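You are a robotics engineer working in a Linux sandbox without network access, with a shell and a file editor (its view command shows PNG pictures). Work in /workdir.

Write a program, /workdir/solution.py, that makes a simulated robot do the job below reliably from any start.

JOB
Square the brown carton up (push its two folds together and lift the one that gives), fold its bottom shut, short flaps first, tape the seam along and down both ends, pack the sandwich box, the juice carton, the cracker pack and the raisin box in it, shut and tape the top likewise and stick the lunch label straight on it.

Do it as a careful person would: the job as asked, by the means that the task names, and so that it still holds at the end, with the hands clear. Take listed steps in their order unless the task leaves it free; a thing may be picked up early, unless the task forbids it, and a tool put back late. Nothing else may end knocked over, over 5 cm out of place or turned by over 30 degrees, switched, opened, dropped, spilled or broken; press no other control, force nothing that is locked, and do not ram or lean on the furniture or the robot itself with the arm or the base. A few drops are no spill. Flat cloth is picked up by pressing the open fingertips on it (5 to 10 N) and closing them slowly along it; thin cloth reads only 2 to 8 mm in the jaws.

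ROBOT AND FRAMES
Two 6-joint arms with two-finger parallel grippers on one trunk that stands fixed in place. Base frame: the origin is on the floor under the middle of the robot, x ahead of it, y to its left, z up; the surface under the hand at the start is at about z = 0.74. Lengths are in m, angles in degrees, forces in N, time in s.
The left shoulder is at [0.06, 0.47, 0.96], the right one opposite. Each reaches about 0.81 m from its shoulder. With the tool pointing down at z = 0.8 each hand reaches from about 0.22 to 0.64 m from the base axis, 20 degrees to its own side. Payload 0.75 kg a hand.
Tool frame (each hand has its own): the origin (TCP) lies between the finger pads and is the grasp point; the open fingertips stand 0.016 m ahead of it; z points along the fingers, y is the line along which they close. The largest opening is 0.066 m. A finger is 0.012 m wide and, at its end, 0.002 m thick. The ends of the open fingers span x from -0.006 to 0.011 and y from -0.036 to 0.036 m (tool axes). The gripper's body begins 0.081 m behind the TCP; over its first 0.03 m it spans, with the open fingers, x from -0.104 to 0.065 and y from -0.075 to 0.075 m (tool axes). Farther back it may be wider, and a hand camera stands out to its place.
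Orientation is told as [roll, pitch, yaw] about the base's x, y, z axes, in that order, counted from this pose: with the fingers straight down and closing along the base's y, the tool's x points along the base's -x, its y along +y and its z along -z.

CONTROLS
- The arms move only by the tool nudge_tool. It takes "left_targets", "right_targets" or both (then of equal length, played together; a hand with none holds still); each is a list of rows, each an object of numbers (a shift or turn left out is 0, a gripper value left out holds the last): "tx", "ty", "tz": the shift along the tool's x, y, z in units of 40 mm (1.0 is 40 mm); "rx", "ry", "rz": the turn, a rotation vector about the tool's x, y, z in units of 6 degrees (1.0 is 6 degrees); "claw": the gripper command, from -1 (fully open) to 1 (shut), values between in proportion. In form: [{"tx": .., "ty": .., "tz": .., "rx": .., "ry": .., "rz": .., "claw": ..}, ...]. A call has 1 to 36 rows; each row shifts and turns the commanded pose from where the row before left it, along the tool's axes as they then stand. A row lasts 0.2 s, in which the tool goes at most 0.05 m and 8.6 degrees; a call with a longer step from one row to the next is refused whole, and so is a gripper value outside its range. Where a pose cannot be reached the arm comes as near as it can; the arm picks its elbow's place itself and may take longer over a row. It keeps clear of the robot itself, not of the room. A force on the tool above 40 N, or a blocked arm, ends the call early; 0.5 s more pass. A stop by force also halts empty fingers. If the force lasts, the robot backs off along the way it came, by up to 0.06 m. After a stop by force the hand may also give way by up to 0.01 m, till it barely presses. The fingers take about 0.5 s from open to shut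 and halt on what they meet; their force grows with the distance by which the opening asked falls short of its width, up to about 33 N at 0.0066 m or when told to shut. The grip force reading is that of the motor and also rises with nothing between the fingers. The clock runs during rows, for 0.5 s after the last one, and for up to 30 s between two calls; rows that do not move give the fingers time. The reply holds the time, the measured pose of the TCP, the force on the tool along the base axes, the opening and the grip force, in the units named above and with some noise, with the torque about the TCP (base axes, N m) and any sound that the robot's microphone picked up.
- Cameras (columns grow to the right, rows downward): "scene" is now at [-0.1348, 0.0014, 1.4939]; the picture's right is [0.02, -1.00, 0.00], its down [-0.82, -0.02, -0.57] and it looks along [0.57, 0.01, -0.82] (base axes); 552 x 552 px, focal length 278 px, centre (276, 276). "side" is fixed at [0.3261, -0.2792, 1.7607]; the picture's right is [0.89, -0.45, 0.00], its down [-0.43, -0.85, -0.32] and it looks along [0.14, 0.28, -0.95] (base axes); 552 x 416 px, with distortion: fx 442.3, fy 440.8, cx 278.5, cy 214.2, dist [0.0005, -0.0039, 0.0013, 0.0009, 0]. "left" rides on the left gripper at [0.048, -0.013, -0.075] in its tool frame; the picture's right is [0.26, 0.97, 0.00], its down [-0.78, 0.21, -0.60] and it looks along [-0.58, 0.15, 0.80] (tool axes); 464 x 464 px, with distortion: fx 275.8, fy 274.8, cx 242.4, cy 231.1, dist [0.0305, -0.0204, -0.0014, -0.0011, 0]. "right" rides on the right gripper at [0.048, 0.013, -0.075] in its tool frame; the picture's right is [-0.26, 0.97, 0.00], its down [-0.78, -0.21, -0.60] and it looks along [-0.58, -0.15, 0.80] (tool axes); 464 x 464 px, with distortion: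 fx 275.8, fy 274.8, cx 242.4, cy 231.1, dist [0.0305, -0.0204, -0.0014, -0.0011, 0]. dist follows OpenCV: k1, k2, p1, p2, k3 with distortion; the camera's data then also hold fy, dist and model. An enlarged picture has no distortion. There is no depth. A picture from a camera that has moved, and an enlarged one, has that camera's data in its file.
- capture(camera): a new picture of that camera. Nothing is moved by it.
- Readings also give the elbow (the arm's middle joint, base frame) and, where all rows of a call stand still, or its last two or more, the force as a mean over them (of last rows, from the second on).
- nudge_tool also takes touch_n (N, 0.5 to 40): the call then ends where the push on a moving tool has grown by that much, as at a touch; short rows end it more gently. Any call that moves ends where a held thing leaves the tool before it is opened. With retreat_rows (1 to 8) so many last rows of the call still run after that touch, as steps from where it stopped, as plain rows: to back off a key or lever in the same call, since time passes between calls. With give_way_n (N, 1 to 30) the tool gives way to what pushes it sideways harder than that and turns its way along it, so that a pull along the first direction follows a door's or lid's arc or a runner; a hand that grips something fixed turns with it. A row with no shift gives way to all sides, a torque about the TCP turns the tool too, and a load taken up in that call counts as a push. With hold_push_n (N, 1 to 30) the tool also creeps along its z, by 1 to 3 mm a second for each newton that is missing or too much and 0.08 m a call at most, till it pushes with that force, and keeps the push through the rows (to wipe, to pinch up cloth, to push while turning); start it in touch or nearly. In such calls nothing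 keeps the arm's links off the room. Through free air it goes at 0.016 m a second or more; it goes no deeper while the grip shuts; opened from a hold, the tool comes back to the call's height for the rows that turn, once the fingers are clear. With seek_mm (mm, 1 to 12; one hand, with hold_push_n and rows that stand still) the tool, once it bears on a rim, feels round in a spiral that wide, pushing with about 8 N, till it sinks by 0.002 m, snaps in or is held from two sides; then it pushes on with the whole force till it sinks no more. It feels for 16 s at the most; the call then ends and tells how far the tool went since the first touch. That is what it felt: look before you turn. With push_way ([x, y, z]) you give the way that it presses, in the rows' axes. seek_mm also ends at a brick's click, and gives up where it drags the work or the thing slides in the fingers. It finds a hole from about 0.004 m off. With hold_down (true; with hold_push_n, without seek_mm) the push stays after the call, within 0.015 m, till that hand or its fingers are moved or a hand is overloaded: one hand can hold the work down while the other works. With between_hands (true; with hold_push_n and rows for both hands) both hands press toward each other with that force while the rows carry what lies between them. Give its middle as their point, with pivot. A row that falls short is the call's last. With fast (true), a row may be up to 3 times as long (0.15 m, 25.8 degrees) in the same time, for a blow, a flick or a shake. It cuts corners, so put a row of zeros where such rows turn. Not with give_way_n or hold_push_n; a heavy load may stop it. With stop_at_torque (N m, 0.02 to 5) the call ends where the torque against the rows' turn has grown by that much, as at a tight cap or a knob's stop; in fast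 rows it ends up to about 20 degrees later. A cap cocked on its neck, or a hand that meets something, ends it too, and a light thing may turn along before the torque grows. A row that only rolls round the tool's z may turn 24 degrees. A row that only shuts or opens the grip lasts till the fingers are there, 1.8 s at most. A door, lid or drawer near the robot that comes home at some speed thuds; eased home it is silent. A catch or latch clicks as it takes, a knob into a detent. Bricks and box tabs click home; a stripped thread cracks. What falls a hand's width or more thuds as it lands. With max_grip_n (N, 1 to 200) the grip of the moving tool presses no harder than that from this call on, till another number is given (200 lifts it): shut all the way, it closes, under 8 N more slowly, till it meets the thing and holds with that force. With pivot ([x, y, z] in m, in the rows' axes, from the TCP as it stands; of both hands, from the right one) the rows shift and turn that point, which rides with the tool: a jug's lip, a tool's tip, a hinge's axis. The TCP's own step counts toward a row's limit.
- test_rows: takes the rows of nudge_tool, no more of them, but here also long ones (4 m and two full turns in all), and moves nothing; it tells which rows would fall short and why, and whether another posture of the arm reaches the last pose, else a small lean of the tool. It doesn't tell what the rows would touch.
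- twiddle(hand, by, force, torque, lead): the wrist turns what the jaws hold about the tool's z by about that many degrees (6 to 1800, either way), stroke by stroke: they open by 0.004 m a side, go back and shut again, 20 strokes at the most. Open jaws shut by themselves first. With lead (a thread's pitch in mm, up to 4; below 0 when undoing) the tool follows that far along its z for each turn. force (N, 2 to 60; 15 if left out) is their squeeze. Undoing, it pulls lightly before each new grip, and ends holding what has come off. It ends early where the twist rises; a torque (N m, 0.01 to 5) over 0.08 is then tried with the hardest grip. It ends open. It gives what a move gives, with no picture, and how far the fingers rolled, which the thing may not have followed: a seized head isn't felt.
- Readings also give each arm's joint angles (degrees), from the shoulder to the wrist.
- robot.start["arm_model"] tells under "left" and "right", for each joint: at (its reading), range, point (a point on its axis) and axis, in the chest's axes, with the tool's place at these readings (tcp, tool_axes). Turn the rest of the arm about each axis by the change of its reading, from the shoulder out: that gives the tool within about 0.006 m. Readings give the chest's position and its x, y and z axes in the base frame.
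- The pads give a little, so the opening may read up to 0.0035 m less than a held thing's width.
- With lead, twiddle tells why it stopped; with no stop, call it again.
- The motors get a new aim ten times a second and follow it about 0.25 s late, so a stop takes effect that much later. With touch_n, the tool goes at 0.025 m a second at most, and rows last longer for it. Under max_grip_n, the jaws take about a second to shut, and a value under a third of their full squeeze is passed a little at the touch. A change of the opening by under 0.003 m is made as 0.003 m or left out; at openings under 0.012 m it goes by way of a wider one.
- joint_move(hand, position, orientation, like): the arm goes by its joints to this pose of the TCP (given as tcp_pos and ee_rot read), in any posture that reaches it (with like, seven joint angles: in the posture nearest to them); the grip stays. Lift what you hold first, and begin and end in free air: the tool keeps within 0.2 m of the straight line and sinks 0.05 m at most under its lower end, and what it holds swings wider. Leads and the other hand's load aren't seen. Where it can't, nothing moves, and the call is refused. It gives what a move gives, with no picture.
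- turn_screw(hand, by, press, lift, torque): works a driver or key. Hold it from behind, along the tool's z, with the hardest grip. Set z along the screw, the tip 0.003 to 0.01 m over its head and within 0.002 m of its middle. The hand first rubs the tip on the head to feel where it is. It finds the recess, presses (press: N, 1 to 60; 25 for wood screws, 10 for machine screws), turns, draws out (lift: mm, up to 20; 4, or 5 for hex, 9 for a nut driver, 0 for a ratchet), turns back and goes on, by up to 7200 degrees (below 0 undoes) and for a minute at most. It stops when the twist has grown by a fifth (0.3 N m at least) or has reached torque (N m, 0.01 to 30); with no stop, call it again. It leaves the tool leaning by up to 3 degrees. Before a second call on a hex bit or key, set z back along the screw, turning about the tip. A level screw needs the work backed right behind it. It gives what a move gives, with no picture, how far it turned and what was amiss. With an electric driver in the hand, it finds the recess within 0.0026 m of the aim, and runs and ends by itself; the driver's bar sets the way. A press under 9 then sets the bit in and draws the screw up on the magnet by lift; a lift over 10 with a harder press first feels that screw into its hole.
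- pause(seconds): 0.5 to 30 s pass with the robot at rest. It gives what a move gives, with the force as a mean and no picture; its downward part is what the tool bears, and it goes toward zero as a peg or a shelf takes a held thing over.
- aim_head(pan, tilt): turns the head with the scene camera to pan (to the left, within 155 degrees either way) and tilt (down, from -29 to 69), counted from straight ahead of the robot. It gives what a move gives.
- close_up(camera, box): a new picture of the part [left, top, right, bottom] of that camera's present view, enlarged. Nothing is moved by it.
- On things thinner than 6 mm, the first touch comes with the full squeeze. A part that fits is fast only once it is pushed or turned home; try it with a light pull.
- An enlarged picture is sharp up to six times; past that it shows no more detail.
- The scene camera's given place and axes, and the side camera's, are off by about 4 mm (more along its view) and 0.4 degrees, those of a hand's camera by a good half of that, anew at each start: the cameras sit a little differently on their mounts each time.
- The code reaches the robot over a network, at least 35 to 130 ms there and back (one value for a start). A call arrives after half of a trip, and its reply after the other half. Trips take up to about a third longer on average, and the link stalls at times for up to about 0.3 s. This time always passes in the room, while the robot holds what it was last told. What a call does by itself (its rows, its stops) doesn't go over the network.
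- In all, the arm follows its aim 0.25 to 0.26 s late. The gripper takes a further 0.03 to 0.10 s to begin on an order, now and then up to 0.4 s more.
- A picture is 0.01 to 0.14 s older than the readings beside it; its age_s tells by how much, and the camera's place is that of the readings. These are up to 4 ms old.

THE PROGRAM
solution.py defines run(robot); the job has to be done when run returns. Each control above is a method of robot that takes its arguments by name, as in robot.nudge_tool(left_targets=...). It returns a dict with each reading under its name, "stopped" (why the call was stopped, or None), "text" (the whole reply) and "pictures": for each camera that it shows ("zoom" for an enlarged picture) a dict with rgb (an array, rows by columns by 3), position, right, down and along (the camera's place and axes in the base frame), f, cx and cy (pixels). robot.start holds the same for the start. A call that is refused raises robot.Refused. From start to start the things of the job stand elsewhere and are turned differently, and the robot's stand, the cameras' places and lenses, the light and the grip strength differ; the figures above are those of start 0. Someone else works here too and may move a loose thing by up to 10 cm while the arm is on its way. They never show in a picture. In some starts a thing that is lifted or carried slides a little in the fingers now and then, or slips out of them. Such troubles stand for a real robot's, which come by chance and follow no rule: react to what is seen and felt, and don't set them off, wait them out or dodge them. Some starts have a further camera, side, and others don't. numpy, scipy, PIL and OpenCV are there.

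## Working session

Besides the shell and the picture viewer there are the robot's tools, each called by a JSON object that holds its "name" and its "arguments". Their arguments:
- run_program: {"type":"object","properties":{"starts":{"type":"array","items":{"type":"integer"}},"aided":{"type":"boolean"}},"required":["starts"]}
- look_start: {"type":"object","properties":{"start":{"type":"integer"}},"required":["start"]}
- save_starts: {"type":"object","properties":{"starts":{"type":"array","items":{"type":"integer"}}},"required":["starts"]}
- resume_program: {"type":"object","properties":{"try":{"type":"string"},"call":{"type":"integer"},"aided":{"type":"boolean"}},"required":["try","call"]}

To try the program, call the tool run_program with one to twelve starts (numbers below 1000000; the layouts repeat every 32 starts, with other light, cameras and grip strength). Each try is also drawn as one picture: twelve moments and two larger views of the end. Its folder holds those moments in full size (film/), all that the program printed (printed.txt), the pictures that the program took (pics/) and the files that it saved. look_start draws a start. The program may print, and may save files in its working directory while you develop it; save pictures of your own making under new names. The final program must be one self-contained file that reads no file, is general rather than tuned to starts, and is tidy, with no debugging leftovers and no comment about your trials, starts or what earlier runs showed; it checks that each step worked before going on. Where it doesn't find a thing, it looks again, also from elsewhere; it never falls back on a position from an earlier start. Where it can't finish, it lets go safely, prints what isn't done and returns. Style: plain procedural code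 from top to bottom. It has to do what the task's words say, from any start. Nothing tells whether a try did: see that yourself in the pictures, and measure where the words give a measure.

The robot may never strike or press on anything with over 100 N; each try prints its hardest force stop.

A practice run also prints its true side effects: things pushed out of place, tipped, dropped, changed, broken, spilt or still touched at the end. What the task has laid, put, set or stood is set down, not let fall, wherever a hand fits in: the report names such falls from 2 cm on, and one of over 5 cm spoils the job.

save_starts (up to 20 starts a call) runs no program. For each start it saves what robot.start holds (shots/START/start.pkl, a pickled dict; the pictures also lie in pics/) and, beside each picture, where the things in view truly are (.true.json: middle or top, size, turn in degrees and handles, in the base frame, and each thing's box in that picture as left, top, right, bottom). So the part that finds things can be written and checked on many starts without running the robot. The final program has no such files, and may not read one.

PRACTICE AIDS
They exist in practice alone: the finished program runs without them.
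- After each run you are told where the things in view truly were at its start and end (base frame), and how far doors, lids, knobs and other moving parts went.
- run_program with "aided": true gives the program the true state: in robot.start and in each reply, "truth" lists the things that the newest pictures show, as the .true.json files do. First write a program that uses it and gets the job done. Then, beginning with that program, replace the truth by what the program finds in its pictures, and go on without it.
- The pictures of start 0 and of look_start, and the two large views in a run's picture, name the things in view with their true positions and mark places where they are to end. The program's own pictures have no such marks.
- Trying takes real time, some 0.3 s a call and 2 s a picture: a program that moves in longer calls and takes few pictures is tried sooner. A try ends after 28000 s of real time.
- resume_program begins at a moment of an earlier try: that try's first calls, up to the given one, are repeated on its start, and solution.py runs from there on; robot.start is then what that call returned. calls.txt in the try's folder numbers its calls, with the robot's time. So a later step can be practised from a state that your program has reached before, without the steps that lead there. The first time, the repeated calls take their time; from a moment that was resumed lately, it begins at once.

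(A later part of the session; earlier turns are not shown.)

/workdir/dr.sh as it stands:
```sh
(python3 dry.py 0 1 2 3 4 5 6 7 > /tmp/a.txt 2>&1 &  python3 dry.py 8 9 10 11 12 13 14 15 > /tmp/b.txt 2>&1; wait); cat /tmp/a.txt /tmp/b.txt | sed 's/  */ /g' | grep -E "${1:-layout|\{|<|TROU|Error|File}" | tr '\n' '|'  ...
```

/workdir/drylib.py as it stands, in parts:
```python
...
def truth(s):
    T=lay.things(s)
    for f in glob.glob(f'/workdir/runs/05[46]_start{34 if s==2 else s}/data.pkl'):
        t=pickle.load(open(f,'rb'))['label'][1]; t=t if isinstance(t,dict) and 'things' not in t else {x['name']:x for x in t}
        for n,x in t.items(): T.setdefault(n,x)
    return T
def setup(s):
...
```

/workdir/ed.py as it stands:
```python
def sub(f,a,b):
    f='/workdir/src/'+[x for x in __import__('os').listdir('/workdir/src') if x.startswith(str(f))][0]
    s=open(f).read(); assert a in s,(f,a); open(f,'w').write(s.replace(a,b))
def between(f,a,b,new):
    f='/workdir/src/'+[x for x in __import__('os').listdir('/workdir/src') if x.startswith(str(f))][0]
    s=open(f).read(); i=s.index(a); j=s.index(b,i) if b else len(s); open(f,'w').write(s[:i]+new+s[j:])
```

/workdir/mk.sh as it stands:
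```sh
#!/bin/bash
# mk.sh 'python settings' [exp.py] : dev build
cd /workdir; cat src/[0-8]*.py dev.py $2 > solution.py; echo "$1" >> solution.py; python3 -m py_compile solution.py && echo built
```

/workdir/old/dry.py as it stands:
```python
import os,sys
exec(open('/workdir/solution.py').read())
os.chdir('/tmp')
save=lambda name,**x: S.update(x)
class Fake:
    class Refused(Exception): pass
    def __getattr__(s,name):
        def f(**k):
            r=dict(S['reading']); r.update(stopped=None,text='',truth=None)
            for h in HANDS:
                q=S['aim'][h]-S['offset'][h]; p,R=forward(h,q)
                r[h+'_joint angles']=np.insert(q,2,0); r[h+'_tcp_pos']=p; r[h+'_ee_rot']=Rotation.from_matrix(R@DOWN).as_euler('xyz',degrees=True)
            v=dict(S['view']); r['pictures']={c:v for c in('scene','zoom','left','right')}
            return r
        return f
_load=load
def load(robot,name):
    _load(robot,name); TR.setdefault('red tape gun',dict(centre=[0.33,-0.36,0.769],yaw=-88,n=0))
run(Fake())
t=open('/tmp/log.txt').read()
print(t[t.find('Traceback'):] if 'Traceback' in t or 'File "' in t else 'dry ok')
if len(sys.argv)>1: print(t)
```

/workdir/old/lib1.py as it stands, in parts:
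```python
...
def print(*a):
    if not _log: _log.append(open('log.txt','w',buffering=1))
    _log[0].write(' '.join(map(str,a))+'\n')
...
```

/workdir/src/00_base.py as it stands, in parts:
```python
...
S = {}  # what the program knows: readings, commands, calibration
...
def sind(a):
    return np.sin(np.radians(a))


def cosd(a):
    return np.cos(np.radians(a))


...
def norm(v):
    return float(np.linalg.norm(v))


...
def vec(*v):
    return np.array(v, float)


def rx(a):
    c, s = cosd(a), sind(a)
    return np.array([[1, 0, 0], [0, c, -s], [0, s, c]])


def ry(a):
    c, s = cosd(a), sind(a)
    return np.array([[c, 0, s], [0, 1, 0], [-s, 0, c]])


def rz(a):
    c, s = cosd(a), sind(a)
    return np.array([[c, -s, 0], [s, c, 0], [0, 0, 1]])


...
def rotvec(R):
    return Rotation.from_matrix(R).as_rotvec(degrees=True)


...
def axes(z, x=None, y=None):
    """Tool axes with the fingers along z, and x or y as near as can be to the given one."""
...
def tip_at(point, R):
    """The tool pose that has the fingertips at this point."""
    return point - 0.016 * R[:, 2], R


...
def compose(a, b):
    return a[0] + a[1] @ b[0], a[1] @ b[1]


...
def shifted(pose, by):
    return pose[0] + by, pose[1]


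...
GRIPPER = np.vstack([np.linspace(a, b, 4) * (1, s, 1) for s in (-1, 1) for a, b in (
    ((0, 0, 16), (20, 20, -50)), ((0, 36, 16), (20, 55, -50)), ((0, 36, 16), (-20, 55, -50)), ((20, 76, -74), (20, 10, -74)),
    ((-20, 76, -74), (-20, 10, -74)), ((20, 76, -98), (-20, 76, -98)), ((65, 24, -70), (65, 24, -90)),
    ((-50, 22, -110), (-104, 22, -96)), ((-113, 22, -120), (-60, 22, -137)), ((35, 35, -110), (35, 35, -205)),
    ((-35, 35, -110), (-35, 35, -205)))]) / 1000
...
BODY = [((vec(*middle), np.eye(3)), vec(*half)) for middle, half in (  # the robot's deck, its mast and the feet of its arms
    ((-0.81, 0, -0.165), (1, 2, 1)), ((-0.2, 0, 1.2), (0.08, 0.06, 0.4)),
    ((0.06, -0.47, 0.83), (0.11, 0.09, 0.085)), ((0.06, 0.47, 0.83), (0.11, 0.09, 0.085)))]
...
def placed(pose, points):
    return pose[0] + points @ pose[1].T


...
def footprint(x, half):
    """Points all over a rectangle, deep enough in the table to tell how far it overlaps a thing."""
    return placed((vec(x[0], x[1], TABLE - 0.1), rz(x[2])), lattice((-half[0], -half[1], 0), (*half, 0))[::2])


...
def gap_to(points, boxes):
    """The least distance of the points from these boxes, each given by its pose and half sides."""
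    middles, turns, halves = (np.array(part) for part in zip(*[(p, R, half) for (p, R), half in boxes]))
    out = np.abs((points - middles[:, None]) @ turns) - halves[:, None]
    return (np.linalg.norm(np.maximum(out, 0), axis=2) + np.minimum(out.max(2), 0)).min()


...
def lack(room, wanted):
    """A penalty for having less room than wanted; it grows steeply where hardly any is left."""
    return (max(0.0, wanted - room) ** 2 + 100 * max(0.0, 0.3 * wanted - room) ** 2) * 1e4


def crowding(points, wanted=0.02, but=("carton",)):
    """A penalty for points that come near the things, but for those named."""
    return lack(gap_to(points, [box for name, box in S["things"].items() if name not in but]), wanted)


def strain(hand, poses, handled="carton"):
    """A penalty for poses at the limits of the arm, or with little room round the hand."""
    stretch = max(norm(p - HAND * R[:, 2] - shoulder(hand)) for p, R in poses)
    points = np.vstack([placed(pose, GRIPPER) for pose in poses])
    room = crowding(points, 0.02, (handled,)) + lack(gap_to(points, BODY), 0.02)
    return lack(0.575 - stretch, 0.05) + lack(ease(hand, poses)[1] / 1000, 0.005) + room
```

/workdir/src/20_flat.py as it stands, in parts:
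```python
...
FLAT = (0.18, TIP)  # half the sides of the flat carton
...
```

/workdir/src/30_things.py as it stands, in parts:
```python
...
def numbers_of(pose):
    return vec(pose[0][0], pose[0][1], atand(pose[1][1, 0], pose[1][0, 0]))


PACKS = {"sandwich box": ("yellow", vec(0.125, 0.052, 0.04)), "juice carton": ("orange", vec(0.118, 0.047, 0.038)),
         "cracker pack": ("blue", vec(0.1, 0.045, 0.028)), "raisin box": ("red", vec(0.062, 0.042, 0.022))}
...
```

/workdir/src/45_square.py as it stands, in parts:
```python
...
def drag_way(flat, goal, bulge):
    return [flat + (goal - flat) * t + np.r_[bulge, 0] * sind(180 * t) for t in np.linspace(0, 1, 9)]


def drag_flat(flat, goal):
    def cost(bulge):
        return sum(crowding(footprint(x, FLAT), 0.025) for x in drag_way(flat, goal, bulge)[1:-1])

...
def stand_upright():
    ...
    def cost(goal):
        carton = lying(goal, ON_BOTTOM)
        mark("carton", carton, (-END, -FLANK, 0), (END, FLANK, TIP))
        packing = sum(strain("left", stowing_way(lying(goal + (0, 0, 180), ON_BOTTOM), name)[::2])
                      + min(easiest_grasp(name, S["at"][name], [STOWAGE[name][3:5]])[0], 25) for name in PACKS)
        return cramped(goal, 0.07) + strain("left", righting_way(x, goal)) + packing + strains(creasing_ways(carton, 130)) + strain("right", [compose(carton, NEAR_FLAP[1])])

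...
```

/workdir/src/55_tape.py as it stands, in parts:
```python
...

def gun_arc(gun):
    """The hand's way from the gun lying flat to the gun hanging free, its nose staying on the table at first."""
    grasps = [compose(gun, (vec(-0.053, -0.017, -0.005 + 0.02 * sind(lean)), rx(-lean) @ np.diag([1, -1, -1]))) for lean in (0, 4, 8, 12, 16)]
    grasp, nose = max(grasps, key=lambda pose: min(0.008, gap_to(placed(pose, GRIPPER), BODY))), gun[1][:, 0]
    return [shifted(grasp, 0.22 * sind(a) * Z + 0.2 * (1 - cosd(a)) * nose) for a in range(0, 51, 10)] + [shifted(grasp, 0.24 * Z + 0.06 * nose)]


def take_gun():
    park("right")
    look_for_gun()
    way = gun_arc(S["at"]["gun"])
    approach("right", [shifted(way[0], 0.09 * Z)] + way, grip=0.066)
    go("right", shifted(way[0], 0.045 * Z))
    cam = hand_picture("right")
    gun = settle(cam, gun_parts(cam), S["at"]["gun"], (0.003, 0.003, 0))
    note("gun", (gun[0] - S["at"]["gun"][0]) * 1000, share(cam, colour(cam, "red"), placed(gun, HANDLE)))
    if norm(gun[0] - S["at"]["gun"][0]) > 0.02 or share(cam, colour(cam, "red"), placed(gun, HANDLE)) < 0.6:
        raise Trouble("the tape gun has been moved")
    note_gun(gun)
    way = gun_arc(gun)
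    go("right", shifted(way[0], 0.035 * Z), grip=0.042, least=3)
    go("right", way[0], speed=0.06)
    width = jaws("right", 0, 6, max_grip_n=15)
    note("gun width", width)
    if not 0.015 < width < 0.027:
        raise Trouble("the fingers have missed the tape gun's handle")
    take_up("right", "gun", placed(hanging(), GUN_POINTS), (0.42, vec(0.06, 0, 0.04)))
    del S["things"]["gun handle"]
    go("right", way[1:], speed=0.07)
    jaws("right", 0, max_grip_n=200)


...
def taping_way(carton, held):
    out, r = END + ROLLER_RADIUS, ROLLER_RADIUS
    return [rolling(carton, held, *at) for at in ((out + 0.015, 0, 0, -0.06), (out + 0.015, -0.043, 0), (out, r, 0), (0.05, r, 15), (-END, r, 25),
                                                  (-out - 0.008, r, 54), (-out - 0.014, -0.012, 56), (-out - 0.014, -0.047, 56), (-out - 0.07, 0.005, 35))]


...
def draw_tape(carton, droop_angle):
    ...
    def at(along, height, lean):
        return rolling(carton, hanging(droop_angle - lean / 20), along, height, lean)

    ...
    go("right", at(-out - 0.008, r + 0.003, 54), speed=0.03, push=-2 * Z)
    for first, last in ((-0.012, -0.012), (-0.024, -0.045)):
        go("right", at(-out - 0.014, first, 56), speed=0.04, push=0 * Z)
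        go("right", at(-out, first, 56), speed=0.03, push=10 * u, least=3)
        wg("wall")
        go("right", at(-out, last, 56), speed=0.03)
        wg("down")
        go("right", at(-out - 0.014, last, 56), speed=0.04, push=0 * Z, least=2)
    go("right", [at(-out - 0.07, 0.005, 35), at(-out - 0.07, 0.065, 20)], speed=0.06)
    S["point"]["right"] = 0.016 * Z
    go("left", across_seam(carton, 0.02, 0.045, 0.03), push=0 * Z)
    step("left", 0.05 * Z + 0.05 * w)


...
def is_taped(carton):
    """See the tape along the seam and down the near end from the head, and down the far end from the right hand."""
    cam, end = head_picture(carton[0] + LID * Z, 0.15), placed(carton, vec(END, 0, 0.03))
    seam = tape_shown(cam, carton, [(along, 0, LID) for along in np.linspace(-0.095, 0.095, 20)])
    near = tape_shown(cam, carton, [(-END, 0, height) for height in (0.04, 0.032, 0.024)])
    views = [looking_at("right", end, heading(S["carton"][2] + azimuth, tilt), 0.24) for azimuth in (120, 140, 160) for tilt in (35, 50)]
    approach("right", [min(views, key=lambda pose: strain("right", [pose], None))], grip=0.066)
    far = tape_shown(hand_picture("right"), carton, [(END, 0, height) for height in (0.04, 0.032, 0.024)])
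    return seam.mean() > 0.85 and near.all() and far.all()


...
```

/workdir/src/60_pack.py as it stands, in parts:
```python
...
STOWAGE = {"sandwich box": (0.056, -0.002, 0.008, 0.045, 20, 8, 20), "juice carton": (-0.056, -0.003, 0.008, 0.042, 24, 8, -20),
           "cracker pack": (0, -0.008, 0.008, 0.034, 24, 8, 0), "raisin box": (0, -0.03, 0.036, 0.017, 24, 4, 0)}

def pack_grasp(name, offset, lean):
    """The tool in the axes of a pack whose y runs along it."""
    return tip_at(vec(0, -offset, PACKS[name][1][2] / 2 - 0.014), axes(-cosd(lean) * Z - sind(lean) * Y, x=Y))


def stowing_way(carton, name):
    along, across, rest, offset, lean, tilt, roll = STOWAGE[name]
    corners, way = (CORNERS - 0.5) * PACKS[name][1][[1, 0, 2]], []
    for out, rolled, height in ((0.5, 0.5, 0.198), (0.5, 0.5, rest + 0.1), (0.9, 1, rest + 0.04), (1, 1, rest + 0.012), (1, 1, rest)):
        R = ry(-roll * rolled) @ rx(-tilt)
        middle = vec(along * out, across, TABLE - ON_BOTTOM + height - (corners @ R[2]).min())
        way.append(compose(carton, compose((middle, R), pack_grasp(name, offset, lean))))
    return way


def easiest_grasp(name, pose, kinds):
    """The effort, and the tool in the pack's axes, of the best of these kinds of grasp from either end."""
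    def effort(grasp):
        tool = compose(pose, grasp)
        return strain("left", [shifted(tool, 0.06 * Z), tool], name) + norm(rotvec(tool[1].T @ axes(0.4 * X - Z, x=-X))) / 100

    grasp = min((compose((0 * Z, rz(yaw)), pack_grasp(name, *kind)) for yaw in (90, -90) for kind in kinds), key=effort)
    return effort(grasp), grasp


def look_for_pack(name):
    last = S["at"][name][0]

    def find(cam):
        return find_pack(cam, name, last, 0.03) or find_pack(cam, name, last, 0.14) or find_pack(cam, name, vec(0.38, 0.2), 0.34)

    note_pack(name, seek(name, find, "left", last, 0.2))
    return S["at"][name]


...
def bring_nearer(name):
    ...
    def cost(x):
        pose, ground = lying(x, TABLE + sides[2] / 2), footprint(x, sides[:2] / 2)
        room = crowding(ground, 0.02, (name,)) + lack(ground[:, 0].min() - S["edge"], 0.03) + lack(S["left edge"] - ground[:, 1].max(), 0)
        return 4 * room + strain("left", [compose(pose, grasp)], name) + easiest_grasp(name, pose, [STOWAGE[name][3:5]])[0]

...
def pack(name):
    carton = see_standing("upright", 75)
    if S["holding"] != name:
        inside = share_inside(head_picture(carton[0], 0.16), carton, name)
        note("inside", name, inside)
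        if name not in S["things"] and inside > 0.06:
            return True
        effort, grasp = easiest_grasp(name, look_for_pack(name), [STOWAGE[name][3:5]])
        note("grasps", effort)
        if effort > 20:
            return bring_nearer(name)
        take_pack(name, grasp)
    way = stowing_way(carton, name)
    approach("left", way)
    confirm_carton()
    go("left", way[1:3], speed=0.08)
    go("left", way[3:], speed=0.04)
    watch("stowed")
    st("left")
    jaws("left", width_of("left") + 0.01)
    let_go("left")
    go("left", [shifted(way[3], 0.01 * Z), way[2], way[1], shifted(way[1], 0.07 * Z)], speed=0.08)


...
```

```bash
cd /workdir && cat src/80_run.py dev.py dry.py drylib.py ed.py off.py
```

```text
# ------------------------------------------------------------------ the job

def withdraw():
    """After a mishap: free both hands, raise them, and put the tape gun back."""
    if S["holding"] not in (None, "label"):
        hand = next(iter(S["held"]))
        if width_of(hand) < 0.008:
            let_go(hand)
    for hand in HANDS:
        S["point"][hand] = 0.016 * Z
        with suppress(Trouble):
            wake(hand)
            if hand not in S["held"]:
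                jaws(hand, min(width_of(hand) + 0.015, 0.066), max_grip_n=200)
            step(hand, 0.05 * Z - 0.02 * aim_of(hand)[1][:, 2], push=0 * Z, speed=0.06)
    if S["holding"] == "gun":
        lay_gun()
    park(*HANDS)


def put_back():
    """Set down what is still held, where it was taken from."""
    for hand in list(S["held"]):
        approach(hand, [shifted(S["taken at"], 0.07 * Z), S["taken at"]])
        go(hand, S["taken at"], speed=0.05)
        jaws(hand, min(width_of(hand) + 0.02, 0.066))
        let_go(hand)


def see_to(step_of_job, *arguments):
    """Repeat a step till it is seen to be done; each round looks first and acts only if it has to."""
    why = "it does not come out right"
    for _ in range(6):
        try:
            if step_of_job(*arguments):
                return
        except Trouble as trouble:
            why = trouble
            note("TROUBLE", trouble)
            with suppress(Trouble):
                withdraw()
    raise Trouble(why)


def get_ready():
    if "carton" not in S:
        calibrate()
    survey()
    return True


JOB = [("find the things", get_ready),
       ("square the carton up", square_up),
       ("stand it bottom up", stand_bottom_up),
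       ("fold the short bottom flaps", fold_short_flaps, "bottom up"),
       ("turn it for taping", turn_for_taping, "bottom up"),
       ("fold the long bottom flaps", fold_long_flaps, "bottom up"),
       ("tape the bottom", tape_seam, "bottom up"),
       ("lay it on its end", lay_on_end),
       ("stand it upright", stand_upright),
       *[("pack the " + name, pack, name) for name in PACKS],
       ("fold the short top flaps", fold_short_flaps, "upright"),
       ("turn it for taping", turn_for_taping, "upright"),
       ("fold the long top flaps", fold_long_flaps, "upright"),
       ("tape the top", tape_seam, "upright"),
       ("stick the label on", stick_label)]


def run(robot):
    begin(robot)
    for k, (_, *step_of_job) in enumerate(JOB):
        try:
            see_to(*step_of_job)
        except Trouble as trouble:
            with suppress(Trouble):
                put_back()
                withdraw()
            print(f"Stopped, since {trouble}. Not done:", "; ".join(name for name, *_ in JOB[k:]))
            return
    print("The carton is packed, taped and labelled" + "".join("; but " + doubt for doubt in S["doubts"]) + ".")


# ---- development helpers
import pickle, json, time, traceback, warnings, os
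warnings.filterwarnings('ignore')
np.set_printoptions(precision=3, suppress=True, linewidth=200)
_log=[]; TR={}; RESUME=None; UNTIL=None; WATCH=('down','laid')
def note(*a):
    if not _log: _log.append(open('log.txt','w',buffering=1))
    _log[0].write(f"[{S.get('n',0)}] "+' '.join(f'{v:.3f}' if isinstance(v,(float,np.floating)) else str(v) for v in a)+'\n')
_call=call
def call(name,**k):
    S['n']=S.get('n',0)+1
    r=_call(name,**k); _truth(r)
    if r.get('stopped'): note('STOP',r['stopped'][:130])
    for line in r.get('text','').split('\n'):
        if 'out of reach' in line or 'sound' in line or 'heard' in line or 'microphone' in line: note(line[:150])
    if name in('nudge_tool','pause','joint_move'): S.setdefault('rec',[]).append((S['n'],dict(S['sent']),dict(S['aim']),{k:v for k,v in r.items() if k not in('text','pictures','truth')}))
    for c,p in (r.get('pictures') or {}).items():
        if name in('close_up','capture'): S.setdefault('pics',{})[S['n']]=(dict({k:v for k,v in p.items() if k!='rgb'},cam=c),r.get('truth'),{h:read_joints(h) for h in HANDS})
    return r
def _truth(r):
    t=r.get('truth')
    if t:
        for x in (t['things'] if isinstance(t,dict) else t): TR[x['name'].replace('brown carton ','')]=dict(x,n=S.get('n',0))
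def st(*hs):
    for h in hs or HANDS:
        p,R=pose_of(h); a=aim_of(h)
        note(f" {h[0]} p{p.round(3)} d{((p-a[0])*1000).round(1)} a{norm(rotvec(R.T@a[1])):.1f} F{force_on(h)} w{width_of(h)} q{np.round(read_joints(h)).astype(int)}")
def tr():
    if 'brown carton' not in TR: return ''
    c=TR['brown carton']; n=max(x['n'] for x in TR.values())
    s=' '.join(f"{''.join(w[0] for w in k.split())}={t['now']:.0f}" for k,t in sorted(TR.items()) if 'now' in t and t['n']>=n and abs(t['now'])>0.9 and k not in('back wall',))
    m=(vec(*c['centre'])+TR['back wall']['centre'])/2 if 'back wall' in TR else vec(*c['centre'])
    return f"| m{m} y{c.get('yaw')} t{c.get('tilt')} {s}"
def watch(tag):
    if WATCH is True or tag in WATCH:
        head_picture(vec(*S['carton'][:2],0.84),0.22); note(' ',tag,tr(),'F',force_on('left').round(),force_on('right').round())
def seen(cam,fits):
    fits=sorted(fits,key=lambda f:-f[0]); l,stance,x=fits[0]; rival=[round(l-f[0]) for f in fits if f[1]!=stance][:1]
    note('seen',stance,x[:2],x[2:].round().astype(int),round(mismatch(cam,carton_shape(stance,x)),2),*rival,tr())
def gun_truth(t,Rguess):
    c=vec(*t['centre']); d=unit(vec(*t['handles'][0])-c); zg=Rguess[:,2]; zg=unit(zg-d*(zg@d)); d0=unit(vec(-0.093,-0.017,0))
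    return c,np.column_stack([d,np.cross(zg,d),zg])@np.column_stack([d0,np.cross(Z,d0),Z]).T
def wg(tag):
    if not(WATCH is True or tag in WATCH): return
    head_picture(vec(*S['carton'][:2],0.9),0.3); t=TR['red tape gun']; tool=pose_of('right'); g=gun_truth(t,tool[1]@hanging()[1]); h=compose(inverse(tool),g)
    f=TR['brown carton']; R=rz(wrap(f['yaw']+28,180)-28); m=vec(*f['centre']); m=m+R[:,1]*0.077*np.sign((vec(*S['carton'][:2],0)-m)@R[:,1]); gc=compose(inverse((m+LID*Z,R)),g)
    note(f" {tag} roller {(placed(gc,ROLLER)*1000).round()} lean {atand(gc[1][0,0],-gc[1][2,0]):.0f} skew {np.degrees(np.arcsin(gc[1][1,0])):.0f} al {atand(h[1][2,0],h[1][0,0]):.0f} side {np.degrees(np.arcsin(h[1][1,0])):.0f} F {(force_on('right')@R).round()} m {m[:2]}")
def seen_gun(pose):
    g=TR.get('red tape gun')
    if g: note('  gun err',((pose[0]-g['centre'])*1000).round(),'tilt',g['tilt'],round(90-np.degrees(np.arccos(abs(pose[1][2,0])))))
_see_to=see_to
def see_to(f,*a):
    k=S['job']=S.get('job',-1)+1
    if UNTIL is not None and k>=UNTIL: raise Trouble('until')
    pickle.dump(({n:v for n,v in S.items() if n not in('robot','rec','pics')},TR),open(f'ck{k}.pkl','wb'))
    note(f"== {k} {f.__name__} {' '.join(v for v in a if isinstance(v,str))} t={S['reading'].get('clock',0):.0f} cpu={time.process_time():.0f}")
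    _see_to(f,*a)
_begin=begin
def begin(robot):
    _begin(robot)
    if RESUME:
        s,t=pickle.load(open(f'/workdir/runs/{RESUME[0]}/ck{RESUME[1]}.pkl','rb')); S.update(s); S.setdefault('done',[]); S.setdefault('doubts',[]); TR.update(t); S['job']-=1
        del JOB[:RESUME[1]]
_run=run
def run(robot):
    try: _run(robot)
    except Exception: note(traceback.format_exc()[-900:])
    note(f"== end t={S['reading'].get('clock',0):.0f} cpu={time.process_time():.0f}")
    pickle.dump((S.get('rec'),S.get('pics'),(S['head'],S['offset'],S['mount'])),open('rec.pkl','wb'))
_withdraw=withdraw
def withdraw():
    if UNTIL is None or S['job']<UNTIL: _withdraw()
def lab():
    t=TR.get('lunch label'); f=TR['brown carton']; R=rz(wrap(f['yaw']+28,180)-28); m=vec(*f['centre']); m=m+R[:,1]*0.077*np.sign((vec(*S['carton'][:2],0)-m)@R[:,1])
    return f"label {(((vec(*t['centre'])-m)@R)*1000).round()} yaw {wrap(t['yaw']+90-f['yaw'],180)} {t.get('tilt')} n{t['n']}" if t else ''
_watch=watch
def watch(tag):
    _watch(tag)
    if tag=='laid': note(lab())
exec(open('/workdir/drylib.py').read())
for s in map(int,sys.argv[1:]):
    setup(s); t0=time.time()
    print('--- layout',s,S['carton'][:3])
    for k,(name,f,*a) in enumerate(JOB):
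        if k==0: continue
        NOW['k']=k
        try:
            f(*a)
            if f is pack and a[0] in S['things']: f(*a)
            if k in(6,16): is_taped(lying(S['carton'],ON_FLAPS if k==6 else ON_BOTTOM))
            while k==1 and S['skew']>80: n=len(OUT); f(*a); del OUT[n:]
        except Trouble as e: OUT.append(f'TROUBLE {e} '+'<'.join(fr.name for fr in traceback.extract_tb(e.__traceback__)[::-1][:4])); let_go('left'); let_go('right')
        if OUT: print(k,' ; '.join(OUT)); OUT.clear()
    print('clock',round(S['reading']['clock']),'cpu',round(time.time()-t0))
# offline run of the planner on the true layouts, with the seeing mocked
import sys,glob,time,warnings,traceback
warnings.filterwarnings('ignore')
for f in sorted(glob.glob('/workdir/src/[0-8]*.py')): exec(compile(open(f).read(),f,'exec'))
import lay,pickle
np.set_printoptions(precision=3,suppress=True,linewidth=200)
EDGE={10:0.35,6:0.296}
OUT=[]
def note(*a):
    if a[0]=='place': OUT.append(f"{a[1]} {a[2]}")
    if a[0]=='grasps': OUT.append(str(round(a[1],1)))
wg=watch=seen=seen_gun=tape_pictures=st=lambda *a:None
class Fake:
    class Refused(Exception): pass
    def __getattr__(s,name):
        def f(**k):
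            r=dict(S['reading']); r.update(stopped=None,text='')
            rows=max(len(k.get('left_targets',[])),len(k.get('right_targets',[]))); r['clock']+=rows*0.2+0.6+k.get('seconds',0)
            for h in HANDS:
                q=S['aim'][h]-S['offset'][h]; p,R=forward(h,q)
                r[h+'_joint angles']=np.insert(q,2,0); r[h+'_tcp_pos']=p; r[h+'_ee_rot']=Rotation.from_matrix(R@DOWN).as_euler('xyz',degrees=True)
            return r
        return f
head_picture=hand_picture=lambda *a:dict(right=X,down=Y)
NOW={}
def see_carton(*stances):
    park(*HANDS); k=NOW['k']; note_carton(stances[0],S['carton'],88 if k==1 else 0,(88,88,52,52) if k in(6,16) else SHUT if k in(7,17) else OPEN); return stances[0]
confirm_carton=lambda:None
tape_shown=lambda *a:np.ones(3); lab=lambda:''
find_flat_carton=lambda:(S['carton'][:3],None)
settle=lambda cam,parts,pose,*a:pose
gun_parts=label_parts=colour=pack_mask=lambda *a:np.zeros(1)
share=lambda *a:1; share_inside=lambda *a:0; under=lambda *a:(0,1)
look_for_gun=look_for_feeder=lambda:None
seek=lambda name,*a:S['at'][name]
find_label=lambda *a:None
_bo=best_of; best_of=lambda *a:_bo(*a) if len(a)>3 else (vec(47,0,0),1)
def jaws(hand,opening,rows=3,**o): return 0.02 if o.get('max_grip_n')==15 else 0.04 if hand=='left' else 0.003
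_route=route
def route(hand,a,b):
    r=_route(hand,a,b); g=min(clearance(hand,q,obstacles(hand)) for q in r); lim=min(0.012,clearance(hand,a,obstacles(hand))-0.005,clearance(hand,b,obstacles(hand))-0.005)
    if (g<lim or g<0) and S['holding']!='label': OUT.append(f"<{hand} gap {g:.3f} ends {clearance(hand,a,obstacles(hand)):.3f} {clearance(hand,b,obstacles(hand)):.3f}>")
    return r
def truth(s):
    T=lay.things(s)
    for f in glob.glob(f'/workdir/runs/05[46]_start{34 if s==2 else s}/data.pkl'):
        t=pickle.load(open(f,'rb'))['label'][1]; t=t if isinstance(t,dict) and 'things' not in t else {x['name']:x for x in t}
        for n,x in t.items(): T.setdefault(n,x)
    return T
def setup(s):
    T=truth(s); f=Fake(); f.start=pickle.load(open(f'/workdir/shots/{s}/start.pkl','rb')); S.clear(); NOW.clear(); begin(f)
    c=T['brown carton']; S['carton']=np.r_[c['centre'][:2]+0.075*heading(c['yaw'])[:2],c['yaw']]; S['edge']=EDGE.get(s,0.24); note_carton('on its side',S['carton'],88)
    mark("back", (vec(max(0.58, S["edge"] + 0.34, footprint(S["carton"], FLAT)[:, 0].max() + 0.01), 0, TABLE), np.eye(3)), (0, -0.22), (0.3, 0.21, 0.27))
    for n in PACKS: note_pack(n,(vec(*T[n]['centre']),rz(T[n]['yaw'])))
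    a, b = S["at"]["sandwich box"][0], S["at"]["raisin box"][0]
    mark("tray", lying([*(a + b)[:2] / 2, atand(*(a - b)[1::-1])], TABLE), (-0.148, -0.085, 0), (0.152, 0.085, 0.01))
    S["left edge"]=footprint([*(a + b)[:2] / 2, atand(*(a - b)[1::-1])],(0.15,0.085))[:,1].max()+0.04
    g=T.get('red tape gun',dict(centre=[0.33,-0.36,0.769],yaw=-88)); note_gun((vec(*g['centre']),rz(g['yaw'])))
    l=T['lunch label']; S['at']['label']=(vec(*l['centre']),rz(l['yaw']+90)); mark("feeder", S["at"]["label"], (-0.057, -0.06, -0.075), (0.086, 0.06, 0.001))
def explain(cost,x):
    global lack
    L=[]; l0=lack
    def lack(room,wanted):
        v=l0(room,wanted)
        if v>1.5:
            fs=[f for f in traceback.extract_stack()[:-1] if '/src/' in f.filename and f.name not in('strains','<genexpr>')]
            fr=sys._getframe(1); loc=fr.f_locals; what=''
            if fr.f_code.co_name=='crowding':
                what=min(S['things'].items(),key=lambda nb:gap_to(loc['points'],[nb[1]]) if nb[0] not in loc['but'] else 1)[0]; loc=fr.f_back.f_locals
            elif fr.f_code.co_name=='strain': what='stretch' if wanted==0.05 else 'ease' if wanted==0.005 else 'body'
            L.append(f"{loc.get('hand','')[:1]} {what} {room*1000:.0f}")
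        return v
    cost(x); lack=l0
    return L
_bp=best_place
def best_place(cost,wish,steps):
    x=_bp(cost,wish,steps)
    if len(x)>1:
        e=explain(cost,x)
        if e: OUT.append('{'+', '.join(e)+'}')
    else: OUT.pop()
    return x
def sub(f,a,b):
    f='/workdir/src/'+[x for x in __import__('os').listdir('/workdir/src') if x.startswith(str(f))][0]
    s=open(f).read(); assert a in s,(f,a); open(f,'w').write(s.replace(a,b))
def between(f,a,b,new):
    f='/workdir/src/'+[x for x in __import__('os').listdir('/workdir/src') if x.startswith(str(f))][0]
    s=open(f).read(); i=s.index(a); j=s.index(b,i) if b else len(s); open(f,'w').write(s[:i]+new+s[j:])
import pickle,sys,glob,time,warnings
warnings.filterwarnings('ignore')
for f in sorted(glob.glob('/workdir/src/[0-8]*.py')): exec(open(f).read())
np.set_printoptions(precision=4,suppress=True,linewidth=200)
def note(*a): print(*a)
def data(s):
    return pickle.load(open(sorted(glob.glob(f'/workdir/runs/05[46]_start{s}/data.pkl')+glob.glob(f'/workdir/runs/057_start{s}/data.pkl'))[-1],'rb'))
def calibrated(D,tag):
    p=dict(D[tag][0]); head,offset,mount=D['cal']
    return hand_camera(p,offset[p['hand']],mount[p['hand']]) if 'hand' in p else remounted(p,head)
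def sheet(ims,cols,size=400,out='/workdir/v/a.png'):
    ims=[cv2.resize(np.ascontiguousarray(i if i.ndim==3 else np.dstack([i]*3)).astype(np.uint8),(size,size),interpolation=cv2.INTER_AREA) for i in ims]; ims+=[ims[0]*0]*(-len(ims)%cols)
    cv2.imwrite(out,np.vstack([np.hstack(ims[i:i+cols]) for i in range(0,len(ims),cols)])[...,::-1])
def drawn(cam,solids,col=(0,255,0),im=None):
    im=cam['rgb'].copy() if im is None else im
    for p in outline(cam,np.array(solids),3)[1]: cv2.circle(im,(int(p[0]),int(p[1])),1,col,-1)
    return im
import functools
@functools.lru_cache(None)
def rec(run): return pickle.load(open(f'/workdir/runs/{run}/rec.pkl','rb'))
def pic(run,n,cal=True):
    _,pics,(head,offset,mount)=rec(run); p,t,q=pics[n]; p=dict(p); k=sorted(pics).index(n)
    files=[f for f in sorted(glob.glob(f'/workdir/runs/{run}/pics/*.png')) if '/000_' not in f]
    files=files[-len(pics):]
    p['rgb']=cv2.imread(files[k])[...,::-1].copy(); c=p['cam']
    if cal: p=hand_camera(dict(p,hand=c,joints=q[c]),offset[c],mount[c]) if c in HANDS else remounted(p,head)
    p['T']={x['name'].replace('brown carton ',''):x for x in (t['things'] if isinstance(t,dict) else t or [])}
    return p
```

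```bash
cd /workdir && cp -r src old/src_ctx7 && cat > _e.py <<'E'
from ed import *
sub('00','''def strain(hand, poses, handled="carton"):
    """A penalty for poses at the limits of the arm, or with little room round the hand."""''','''def strain(hand, poses, but=("carton",)):
    """A penalty for poses at the limits of the arm, or with little room round the hand."""''')
sub('00','crowding(points, 0.02, (handled,))','crowding(points, 0.02, but)')
sub('55','strain("right", [pose], None)','strain("right", [pose], ())')
sub('55','(-out - 0.07, 0.005, 35))]','(-out - 0.06, 0.022, 35))]')
sub('55','[at(-out - 0.07, 0.005, 35), at(-out - 0.07, 0.065, 20)]','[at(-out - 0.06, 0.022, 35), at(-out - 0.06, 0.075, 20)]')
sub('60','''        return strain("left", [shifted(tool, 0.06 * Z), tool], name) + norm(rotvec(tool[1].T @ axes(0.4 * X - Z, x=-X))) / 100''',
'''        room = crowding(placed(tool, GRIPPER), 0.004, (name, "tray"))
        return strain("left", [shifted(tool, 0.06 * Z), tool], (*PACKS, "tray")) + room + norm(rotvec(tool[1].T @ axes(0.4 * X - Z, x=-X))) / 100''')
sub('60','strain("left", [compose(pose, grasp)], name)','strain("left", [compose(pose, grasp)], (name,))')
E
python3 _e.py && time bash dr.sh "layout|\{|<|TROU|Error|File" | cut -c1-900
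```

```text
--- layout 0 [0.434 -0.154 -106.]|1 [0.385 -0.105 -90. 0.125] 6.52 { tray 12} [-0.075 0.03] 53.01 { gun handle 2, gun handle 6, gun handle 10, tray 12, tray 11, tray 5}|8 [0.31 0.035 -94.5] 4.23 {l carton 2, l stretch 8, l back 6, l back 6}
 layout 1 [0.419 0.016 -73.]|4 [0.34 -0.05 -25.] 4.18 {r stretch 33}|8 [0.355 0.05 -102.] 10.68 {l ease 0, l ease -14, l ease -1, l ease -1}
 layout 2 [0.301 -0.058 -100.]|1 [0.325 -0.06 -91.5 0.07] 4.79 { feeder 17} [-0.011 0.037] 0.12|8 [0.345 0.04 -105.] 28.4 {l body -9, l body -9, l body -9}|12 231.7 [0.5 0.15 277.5] 15.29 {l back 4, l back 5, carton -14, l carton -14, l stretch -22, l ease -3, l back 5} 4.5
 layout 3 [0.398 0.064 -83.]|1 [0.385 0.065 -97.5 0.14] 4.28 { feeder 17} [0.03 0.004] 1.23|4 [0.325 -0.05 -26.5] 23.62 { feeder 6, r body 5, r stretch 23}|5 [0.325 -0.05 -26.5] 23.62 { feeder 6, r body 5, r stretch 23}|6 [0.325 -0.05 -26.5] 23.62 { feeder 6, r body 5, r stretch 23}|8 [0.355 0.05 -102.] 29.94 {l ease 0, l ease -20, l ease -2, l ease -2, l ease -2, l ease -90, l ease -2} <left gap 0.012 ends 0.112 0.018>|14 [0.335 -0.04 -31.] 29.82 { feeder 6, r stretch 22, 3, feeder 6}|15 [0.335 -0.04 -31.] 29.82 { feeder 6, r stretch 22, 3, feeder 6}|16 [0.335 -0.04 -31.] 29.82 { feeder 6, r stretch 22, 3, feeder 6}|17 [0.335 -0.04 -31.] 29.82 { feeder 6, r stretch 22, 3, feeder 6}
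 layout 4 [0.457 0.013 -88.]|1 [0.405 0.045 -97.5 0.14] 2.86 [-0.03 0.052] 4.14 { gun handle 7}|4 [0.34 -0.05 -25.] 4.28 {r stretch 33}
 layout 5 [0.299 -0.122 -115.]|1 [0.38 -0.1 -96. 0.12] 5.55 { feeder 16} [-0.019 0.041] 3.97 { gun handle 11}|8 [0.31 0.02 -94.5] 28.95 {l body -9, l body -9, l body -9}|12 231.7 [0.49 0.095 132.5] 6.12 {l stretch 32, back -7, l back -7, l stretch -67, l ease -90} 1.9
 layout 6 [0.442 -0.128 -111.]|1 [0.395 -0.105 -75. 0.05] 6.9 { tray 15, l ease -0} [-0.082 0.011] 0.4|8 [0.371 0.06 -99.] 50.11 { back -4, l back -4, l stretch -72, l ease -90, back -44, l back -44, l stretch -27, l ease 0, back -44, l back -44, l stretch -27, l ease 0, back -15, l back -15, l stretch -42, l ease -90, back -23, l back -23, l stretch 34, back -23, l back -23, l stretch 34, l stretch -14, l stretch -6}|9 6511.3 [0.37 0.28 72.5] 0.73 {l carton 2} 0.7
 layout 7 [0.423 -0.091 -67.]|1 [0.355 -0.08 -93. 0.12] 0.65 [0.041 -0.004] 7.61 { tray 9, gun handle 9}|8 [0.32 0.015 -115.5] 3.78 {l stretch 37, l ease 0, l ease -1, l ease 0}
 layout 8 [0.438 -0.045 -108.]|8 [0.32 0.02 -111.] 5.17 {l stretch 38, l stretch 17, l stretch 38}
 layout 9 [0.412 -0.095 -103.]|1 [0.35 -0.035 -94.5 0.13] 0.63 [-0.06 0.041] 29.41 { gun handle 3, gun handle 10}|8 [0.33 0.03 -106.5] 3.64 { back -3, l back -3, l ease -90, l stretch 37, l ease -90}
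 layout 10 [0.52 -0.127 -73.]|1 [0.42 -0.07 -96. 0.12] 8.03 { tray 16, r gun handle 5} [0.06 0.007] 4.66|4 [0.4 -0.07 -29.5] 33.49 {l stretch 17, r stretch 13}|5 [0.4 -0.07 -29.5] 33.49 {l stretch 17, r stretch 13}|6 [0.4 -0.07 -29.5] 33.49 {l stretch 17, r stretch 13}|8 [0.41 0.03 -117.] 47.4 {l stretch 18, l stretch 24, l stretch -11, l stretch -44, l ease -90, l stretch 31, l carton 5, l stretch 28, l stretch -90, l ease -90, l carton 5, l stretch 28}|14 [0.405 -0.045 -28.] 5.37 {l stretch 36, r stretch 31}
 layout 11 [0.293 -0.047 -114.]|1 [0.32 -0.065 -93. 0.14] 14.81 { feeder 10, l tray 4} [-0.041 0.] 0.84|6 <right gap -0.010 ends -0.022 0.070> <right gap -0.025 ends 0.074 -0.025>|8 [0.34 0.04 -100.5] 27.68 {l body -9, l body -9, l body -9}|12 231.7 [0.51 0.13 285.] 222.95 {l back -4, l stretch 32, back -3, l back -3, back -16, l back -16, l stretch -48, l ease -90, back -3, l back -3} <left gap -0.007 ends 0.018 -0.004> 106.9 [0.51 0.12 280.] 163.09 {l tray 3, back -5, l back -5, back -13, l back -13, l stretch -51, l ease -90, back -5, l back -5}|16 <right gap -0.010 ends -0.022 0.082> <right gap -0.025 ends 0.071 -0.025>
 layout 12 [0.433 0.017 -92.]|1 [0.36 0.065 -90. 0.13] 13.14 { gun handle 8} [0.045 0.015] 235.68 { gun handle -3, gun handle 3, back 3, gun handle 1, tray 3, tray 7, gun handle 8}|4 [0.335 -0.035 -23.5] 9.88 {r stretch 27, back 6}|14 [0.345 -0.04 -29.5] 7.68 {r stretch 34, back 5}
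 layout 13 [0.448 0.014 -79.]|8 [0.32 0.02 -111.] 0.2 {l ease -90, l ease -3, l stretch 0}
 layout 14 [0.358 -0.109 -112.]|8 [0.315 0.005 -112.5] 5.94 {l ease -1}
 layout 15 [0.492 -0.013 -95.]|8 [0.355 0.05 -102.] 27.7 {l stretch 2, l stretch -12, l stretch 2}|9 184.3 [0.3 0.28 267.5] 0.88 {l carton 5} 0.9|
real	2m37.346s
user	4m51.018s
sys	0m0.362s
```

```bash
cd /workdir && cat > t5.py <<'E'
exec(open('/workdir/drylib.py').read())
for s in range(16):
    setup(s); n=lambda k:numbers_of(S['at'][k])
    f=lambda x:f"({x[0]:.3f},{x[1]:.3f},{x[2]:.0f})"
    print(s,'sand',f(n('sandwich box')),'rais',f(n('raisin box')),'gun',f(n('gun')),'label',f(n('label')),'carton',f(S['carton']),'back %.2f'%(S['things']['back'][0][0][0]-0.15))
print(truth(6).keys())
E
python3 t5.py; cat lay.py | head -20; ls shots
```

```text
0 sand (0.504,0.152,-158) rais (0.422,0.358,-158) gun (0.372,-0.450,-80) label (0.543,-0.368,-12) carton (0.434,-0.154,-106) back 0.62
1 sand (0.479,0.525,-38) rais (0.342,0.351,-38) gun (0.301,-0.322,-93) label (0.447,-0.247,-5) carton (0.419,0.016,-73) back 0.60
2 sand (0.466,0.275,-91) rais (0.245,0.278,-91) gun (0.267,-0.415,-79) label (0.412,-0.322,3) carton (0.301,-0.058,-100) back 0.58
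3 sand (0.406,0.537,-27) rais (0.307,0.339,-27) gun (0.284,-0.297,-92) label (0.444,-0.210,-19) carton (0.398,0.064,-83) back 0.58
4 sand (0.513,0.387,-86) rais (0.292,0.373,-86) gun (0.314,-0.306,-103) label (0.497,-0.257,31) carton (0.457,0.013,-88) back 0.60
5 sand (0.475,0.236,-90) rais (0.254,0.238,-90) gun (0.263,-0.446,-92) label (0.438,-0.364,-7) carton (0.299,-0.122,-115) back 0.58
6 sand (0.574,0.123,-175) rais (0.556,0.343,-175) gun (0.406,-0.473,-80) label (0.558,-0.363,-8) carton (0.442,-0.128,-111) back 0.64
7 sand (0.474,0.171,-177) rais (0.463,0.391,-177) gun (0.293,-0.439,-91) label (0.470,-0.383,16) carton (0.423,-0.091,-67) back 0.62
8 sand (0.569,0.283,-89) rais (0.348,0.277,-89) gun (0.363,-0.413,-81) label (0.522,-0.372,18) carton (0.438,-0.045,-108) back 0.62
9 sand (0.486,0.204,170) rais (0.523,0.422,170) gun (0.393,-0.402,-88) label (0.540,-0.328,0) carton (0.412,-0.095,-103) back 0.59
10 sand (0.570,0.378,2) rais (0.576,0.158,2) gun (0.435,-0.459,-89) label (0.612,-0.365,5) carton (0.520,-0.127,-73) back 0.70
11 sand (0.465,0.264,-91) rais (0.244,0.268,-91) gun (0.253,-0.418,-91) label (0.430,-0.331,24) carton (0.293,-0.047,-114) back 0.58
12 sand (0.323,0.487,44) rais (0.478,0.329,44) gun (0.315,-0.280,-92) label (0.448,-0.251,-6) carton (0.433,0.017,-92) back 0.58
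13 sand (0.519,0.501,3) rais (0.531,0.280,3) gun (0.330,-0.360,-88) label (0.506,-0.289,6) carton (0.448,0.014,-79) back 0.62
14 sand (0.420,0.177,-167) rais (0.369,0.392,-167) gun (0.258,-0.474,-93) label (0.409,-0.391,22) carton (0.358,-0.109,-112) back 0.58
15 sand (0.616,0.325,-90) rais (0.395,0.324,-90) gun (0.330,-0.360,-88) label (0.565,-0.333,13) carton (0.492,-0.013,-95) back 0.64
dict_keys(['brown carton', 'sandwich box', 'brown carton inside', 'juice carton', 'cracker pack', 'raisin box', 'lunch label', 'brown carton back bottom flap', 'brown carton left bottom flap', 'brown carton front bottom flap', 'brown carton back wall', 'brown carton left wall', 'lunch tray', 'brown carton back top flap', 'brown carton front top flap', 'brown carton left top flap', 'inside', 'back bottom flap', 'left bottom flap', 'front bottom flap', 'back wall', 'left wall', 'back top flap', 'front top flap', 'left top flap', 'red tape gun', 'right bottom flap', 'label feeder', 'cane basket', 'red napkin', 'right top flap', 'right wall'])
import json,glob,numpy as np,cv2
def things(s):
    out={}
    for f in glob.glob(f'shots/{s}/pics/*.true.json'):
        t=json.load(open(f))
        for x in (t['things'] if isinstance(t,dict) else t): out[x['name']]=x
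    return out
if __name__=='__main__':
    W,H=400,200; im=np.full((H*4,W*4,3),255,np.uint8); sc=330
    for s in range(16):
        T=things(s); ox,oy=(s%4)*W,(s//4)*H
        def px(p): return (int(ox+W/2-p[1]*sc),int(oy+H-(p[0]-0.15)*sc))
        def rect(c,a,b,yaw,col):
            u=np.array([np.cos(np.radians(yaw)),np.sin(np.radians(yaw))]); w=np.array([-u[1],u[0]])
            cv2.polylines(im,[np.array([px(np.array(c[:2])+i*a/2*u+j*b/2*w) for i,j in((1,1),(1,-1),(-1,-1),(-1,1))])],True,col,1)
        for n,x in T.items():
            if 'size' in x and 'centre' in x and 'yaw' in x:
                if n=='brown carton':
                    u=np.array([np.cos(np.radians(x['yaw'])),np.sin(np.radians(x['yaw']))]); rect(np.array(x['centre'][:2])+0.075*u,0.36,0.255,x['yaw'],(0,100,200))
                else: rect(x['centre'],x['size'][0],x['size'][1],x['yaw'],(0,0,255) if 'gun' in n else (0,150,0) if 'label' in n else (120,120,120))
0
1
10
11
12
13
14
15
2
3
4
5
6
7
8
9
```

```bash
cd /workdir && cat > _e.py <<'E'
from ed import *
sub('45','crowding(footprint(x, FLAT), 0.025) for x','crowding(footprint(x, FLAT), 0.025, ("carton", "gun handle")) for x')
between('55','def gun_arc(gun):','def take_gun','''def gun_arc(gun):
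    """The hand's way from the gun lying flat to the gun hanging free, its nose staying on the table at first."""
    def grasp(lean):
        return compose(gun, (vec(-0.053, -0.017, -0.005 + 0.02 * sind(lean)), rx(-lean) @ np.diag([1, -1, -1])))

    lean, (nose, out, _) = max(range(0, 17, 4), key=lambda a: min(0.008, gap_to(placed(grasp(a), GRIPPER), BODY))), gun[1].T
    arc = [shifted(grasp(lean * max(0, 1 - a / 20)), 0.22 * sind(a) * Z + 0.2 * (1 - cosd(a)) * nose + lean * a * 4e-5 * out) for a in range(0, 51, 10)]
    return arc + [shifted(arc[-1], 0.07 * Z - 0.01 * nose)]


''')
between('60','def pack_grasp(','def stowing_way','''def pack_grasp(name, offset, lean, tilt=0):
    """The tool in the axes of a pack whose y runs along it."""
    height = max(0, PACKS[name][1][2] / 2 - 0.014) if tilt else PACKS[name][1][2] / 2 - 0.014
    return tip_at(vec(0, -offset, height), ry(tilt) @ axes(-cosd(lean) * Z - sind(lean) * Y, x=Y))


''')
between('60','def easiest_grasp(','def look_for_pack(','''def easiest_grasp(name, pose, kinds=None):
    """The effort, and the tool in the pack's axes, of the best of these kinds of grasp, or of those fit for stowing it."""
    def effort(grasp):
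        tool = compose(pose, grasp)
        room = crowding(placed(tool, GRIPPER), 0.004, (name, "tray"))
        awkward = norm(rotvec(tool[1].T @ axes(0.4 * X - Z, x=-X))) / 100 + 8 * abs(grasp[1][2, 1])
        return strain("left", [shifted(tool, 0.06 * Z), tool], (*PACKS, "tray")) + room + awkward

    kinds = kinds or [(*STOWAGE[name][3:5], tilt) for tilt in ((0, -15, 15) if name == "raisin box" else (0,))]
    grasp = min((compose((0 * Z, rz(yaw)), pack_grasp(name, *kind)) for yaw in (90, -90) for kind in kinds), key=effort)
    return effort(grasp), grasp


''')
sub('60','easiest_grasp(name, pose, [STOWAGE[name][3:5]])','easiest_grasp(name, pose)')
sub('60','easiest_grasp(name, look_for_pack(name), [STOWAGE[name][3:5]])','easiest_grasp(name, look_for_pack(name))')
sub('45','easiest_grasp(name, S["at"][name], [STOWAGE[name][3:5]])','easiest_grasp(name, S["at"][name])')
E
python3 _e.py && (python3 dry.py 0 2 5 9 > /tmp/a.txt & python3 dry.py 11 12 14 > /tmp/b.txt; wait); cat /tmp/a.txt /tmp/b.txt | sed 's/  */ /g' | grep -E "layout|^(1|6|12|16) |<|TROU|Error|File" | cut -c1-200
```

```text
--- layout 0 [ 0.434 -0.154 -106. ]
1 [ 0.385 -0.105 -90. 0.125] 6.52 ; { tray 12} ; [-0.116 -0.011] 0.1
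12 0.2
--- layout 2 [ 0.301 -0.058 -100. ]
1 [ 0.325 -0.06 -91.5 0.07 ] 4.79 ; { feeder 17} ; [-0.011 0.037] 0.12
12 3.7
--- layout 5 [ 0.299 -0.122 -115. ]
1 [ 0.38 -0.1 -96. 0.12] 5.55 ; { feeder 16} ; [-0.064 0.037] 0.6
12 3.2
--- layout 9 [ 0.412 -0.095 -103. ]
1 [ 0.35 -0.035 -94.5 0.13 ] 0.63 ; [-0.079 0.026] 0.05
12 0.1
--- layout 11 [ 0.293 -0.047 -114. ]
1 [ 0.32 -0.065 -93. 0.14 ] 14.81 ; { feeder 10, l tray 4} ; [-0.071 -0.007] 0.28
12 3.8
--- layout 12 [ 0.433 0.017 -92. ]
1 [ 0.36 0.065 -90. 0.13 ] 13.14 ; { gun handle 8} ; [-0.026 -0.015] 0.75
12 0.4
--- layout 14 [ 0.358 -0.109 -112. ]
1 [ 0.31 -0.105 -94.5 0.015] 2.59 ; [-0.052 0.03 ] 0.02
12 1.7
```

```bash
cd /workdir && cat > _e.py <<'E'
from ed import *
sub('45','''        return sum(crowding(footprint(x, FLAT), 0.025, ("carton", "gun handle")) for x in drag_way(flat, goal, bulge)[1:-1])''',
'''        way = drag_way(flat, goal, bulge)[1:-1]
        room = sum(crowding(footprint(x, FLAT), 0.025, ("carton", "gun handle")) + lack(x[0] - S["edge"], 0.05) for x in way)
        return room + 2000 * bulge @ bulge''')
E
python3 _e.py && (python3 dry.py 0 2 5 6 > /tmp/a.txt & python3 dry.py 9 10 11 12 14 > /tmp/b.txt; wait); cat /tmp/a.txt /tmp/b.txt | sed 's/  */ /g' | grep -E "layout|^(1) |<|TROU|Error|File" | cut -c1-200; ./mk.sh ""
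```

```text
--- layout 0 [ 0.434 -0.154 -106. ]
1 [ 0.385 -0.105 -90. 0.125] 6.52 ; { tray 12} ; [-0.075 -0.004] 15.05 ; { feeder 7}
--- layout 2 [ 0.301 -0.058 -100. ]
1 [ 0.325 -0.06 -91.5 0.07 ] 4.79 ; { feeder 17} ; [0. 0.022] 1.92
--- layout 5 [ 0.299 -0.122 -115. ]
1 [ 0.38 -0.1 -96. 0.12] 5.55 ; { feeder 16} ; [-0.022 0.037] 5.26
--- layout 6 [ 0.442 -0.128 -111. ]
1 [ 0.395 -0.105 -75. 0.05 ] 6.9 ; { tray 15, l ease -0} ; [-0.052 -0.007] 9.53
--- layout 9 [ 0.412 -0.095 -103. ]
1 [ 0.35 -0.035 -94.5 0.13 ] 0.63 ; [-0.041 0.007] 6.28 ; { feeder 8}
--- layout 10 [ 0.52 -0.127 -73. ]
1 [ 0.42 -0.07 -96. 0.12] 8.03 ; { tray 16, r gun handle 5} ; [-0.004 0. ] 0.86
--- layout 11 [ 0.293 -0.047 -114. ]
1 [ 0.32 -0.065 -93. 0.14 ] 14.81 ; { feeder 10, l tray 4} ; [-0.011 0.004] 2.19
--- layout 12 [ 0.433 0.017 -92. ]
1 [ 0.36 0.065 -90. 0.13 ] 13.14 ; { gun handle 8} ; [-0.015 -0.015] 2.37
--- layout 14 [ 0.358 -0.109 -112. ]
1 [ 0.31 -0.105 -94.5 0.015] 2.59 ; [-0.011 0.019] 2.27
built
```

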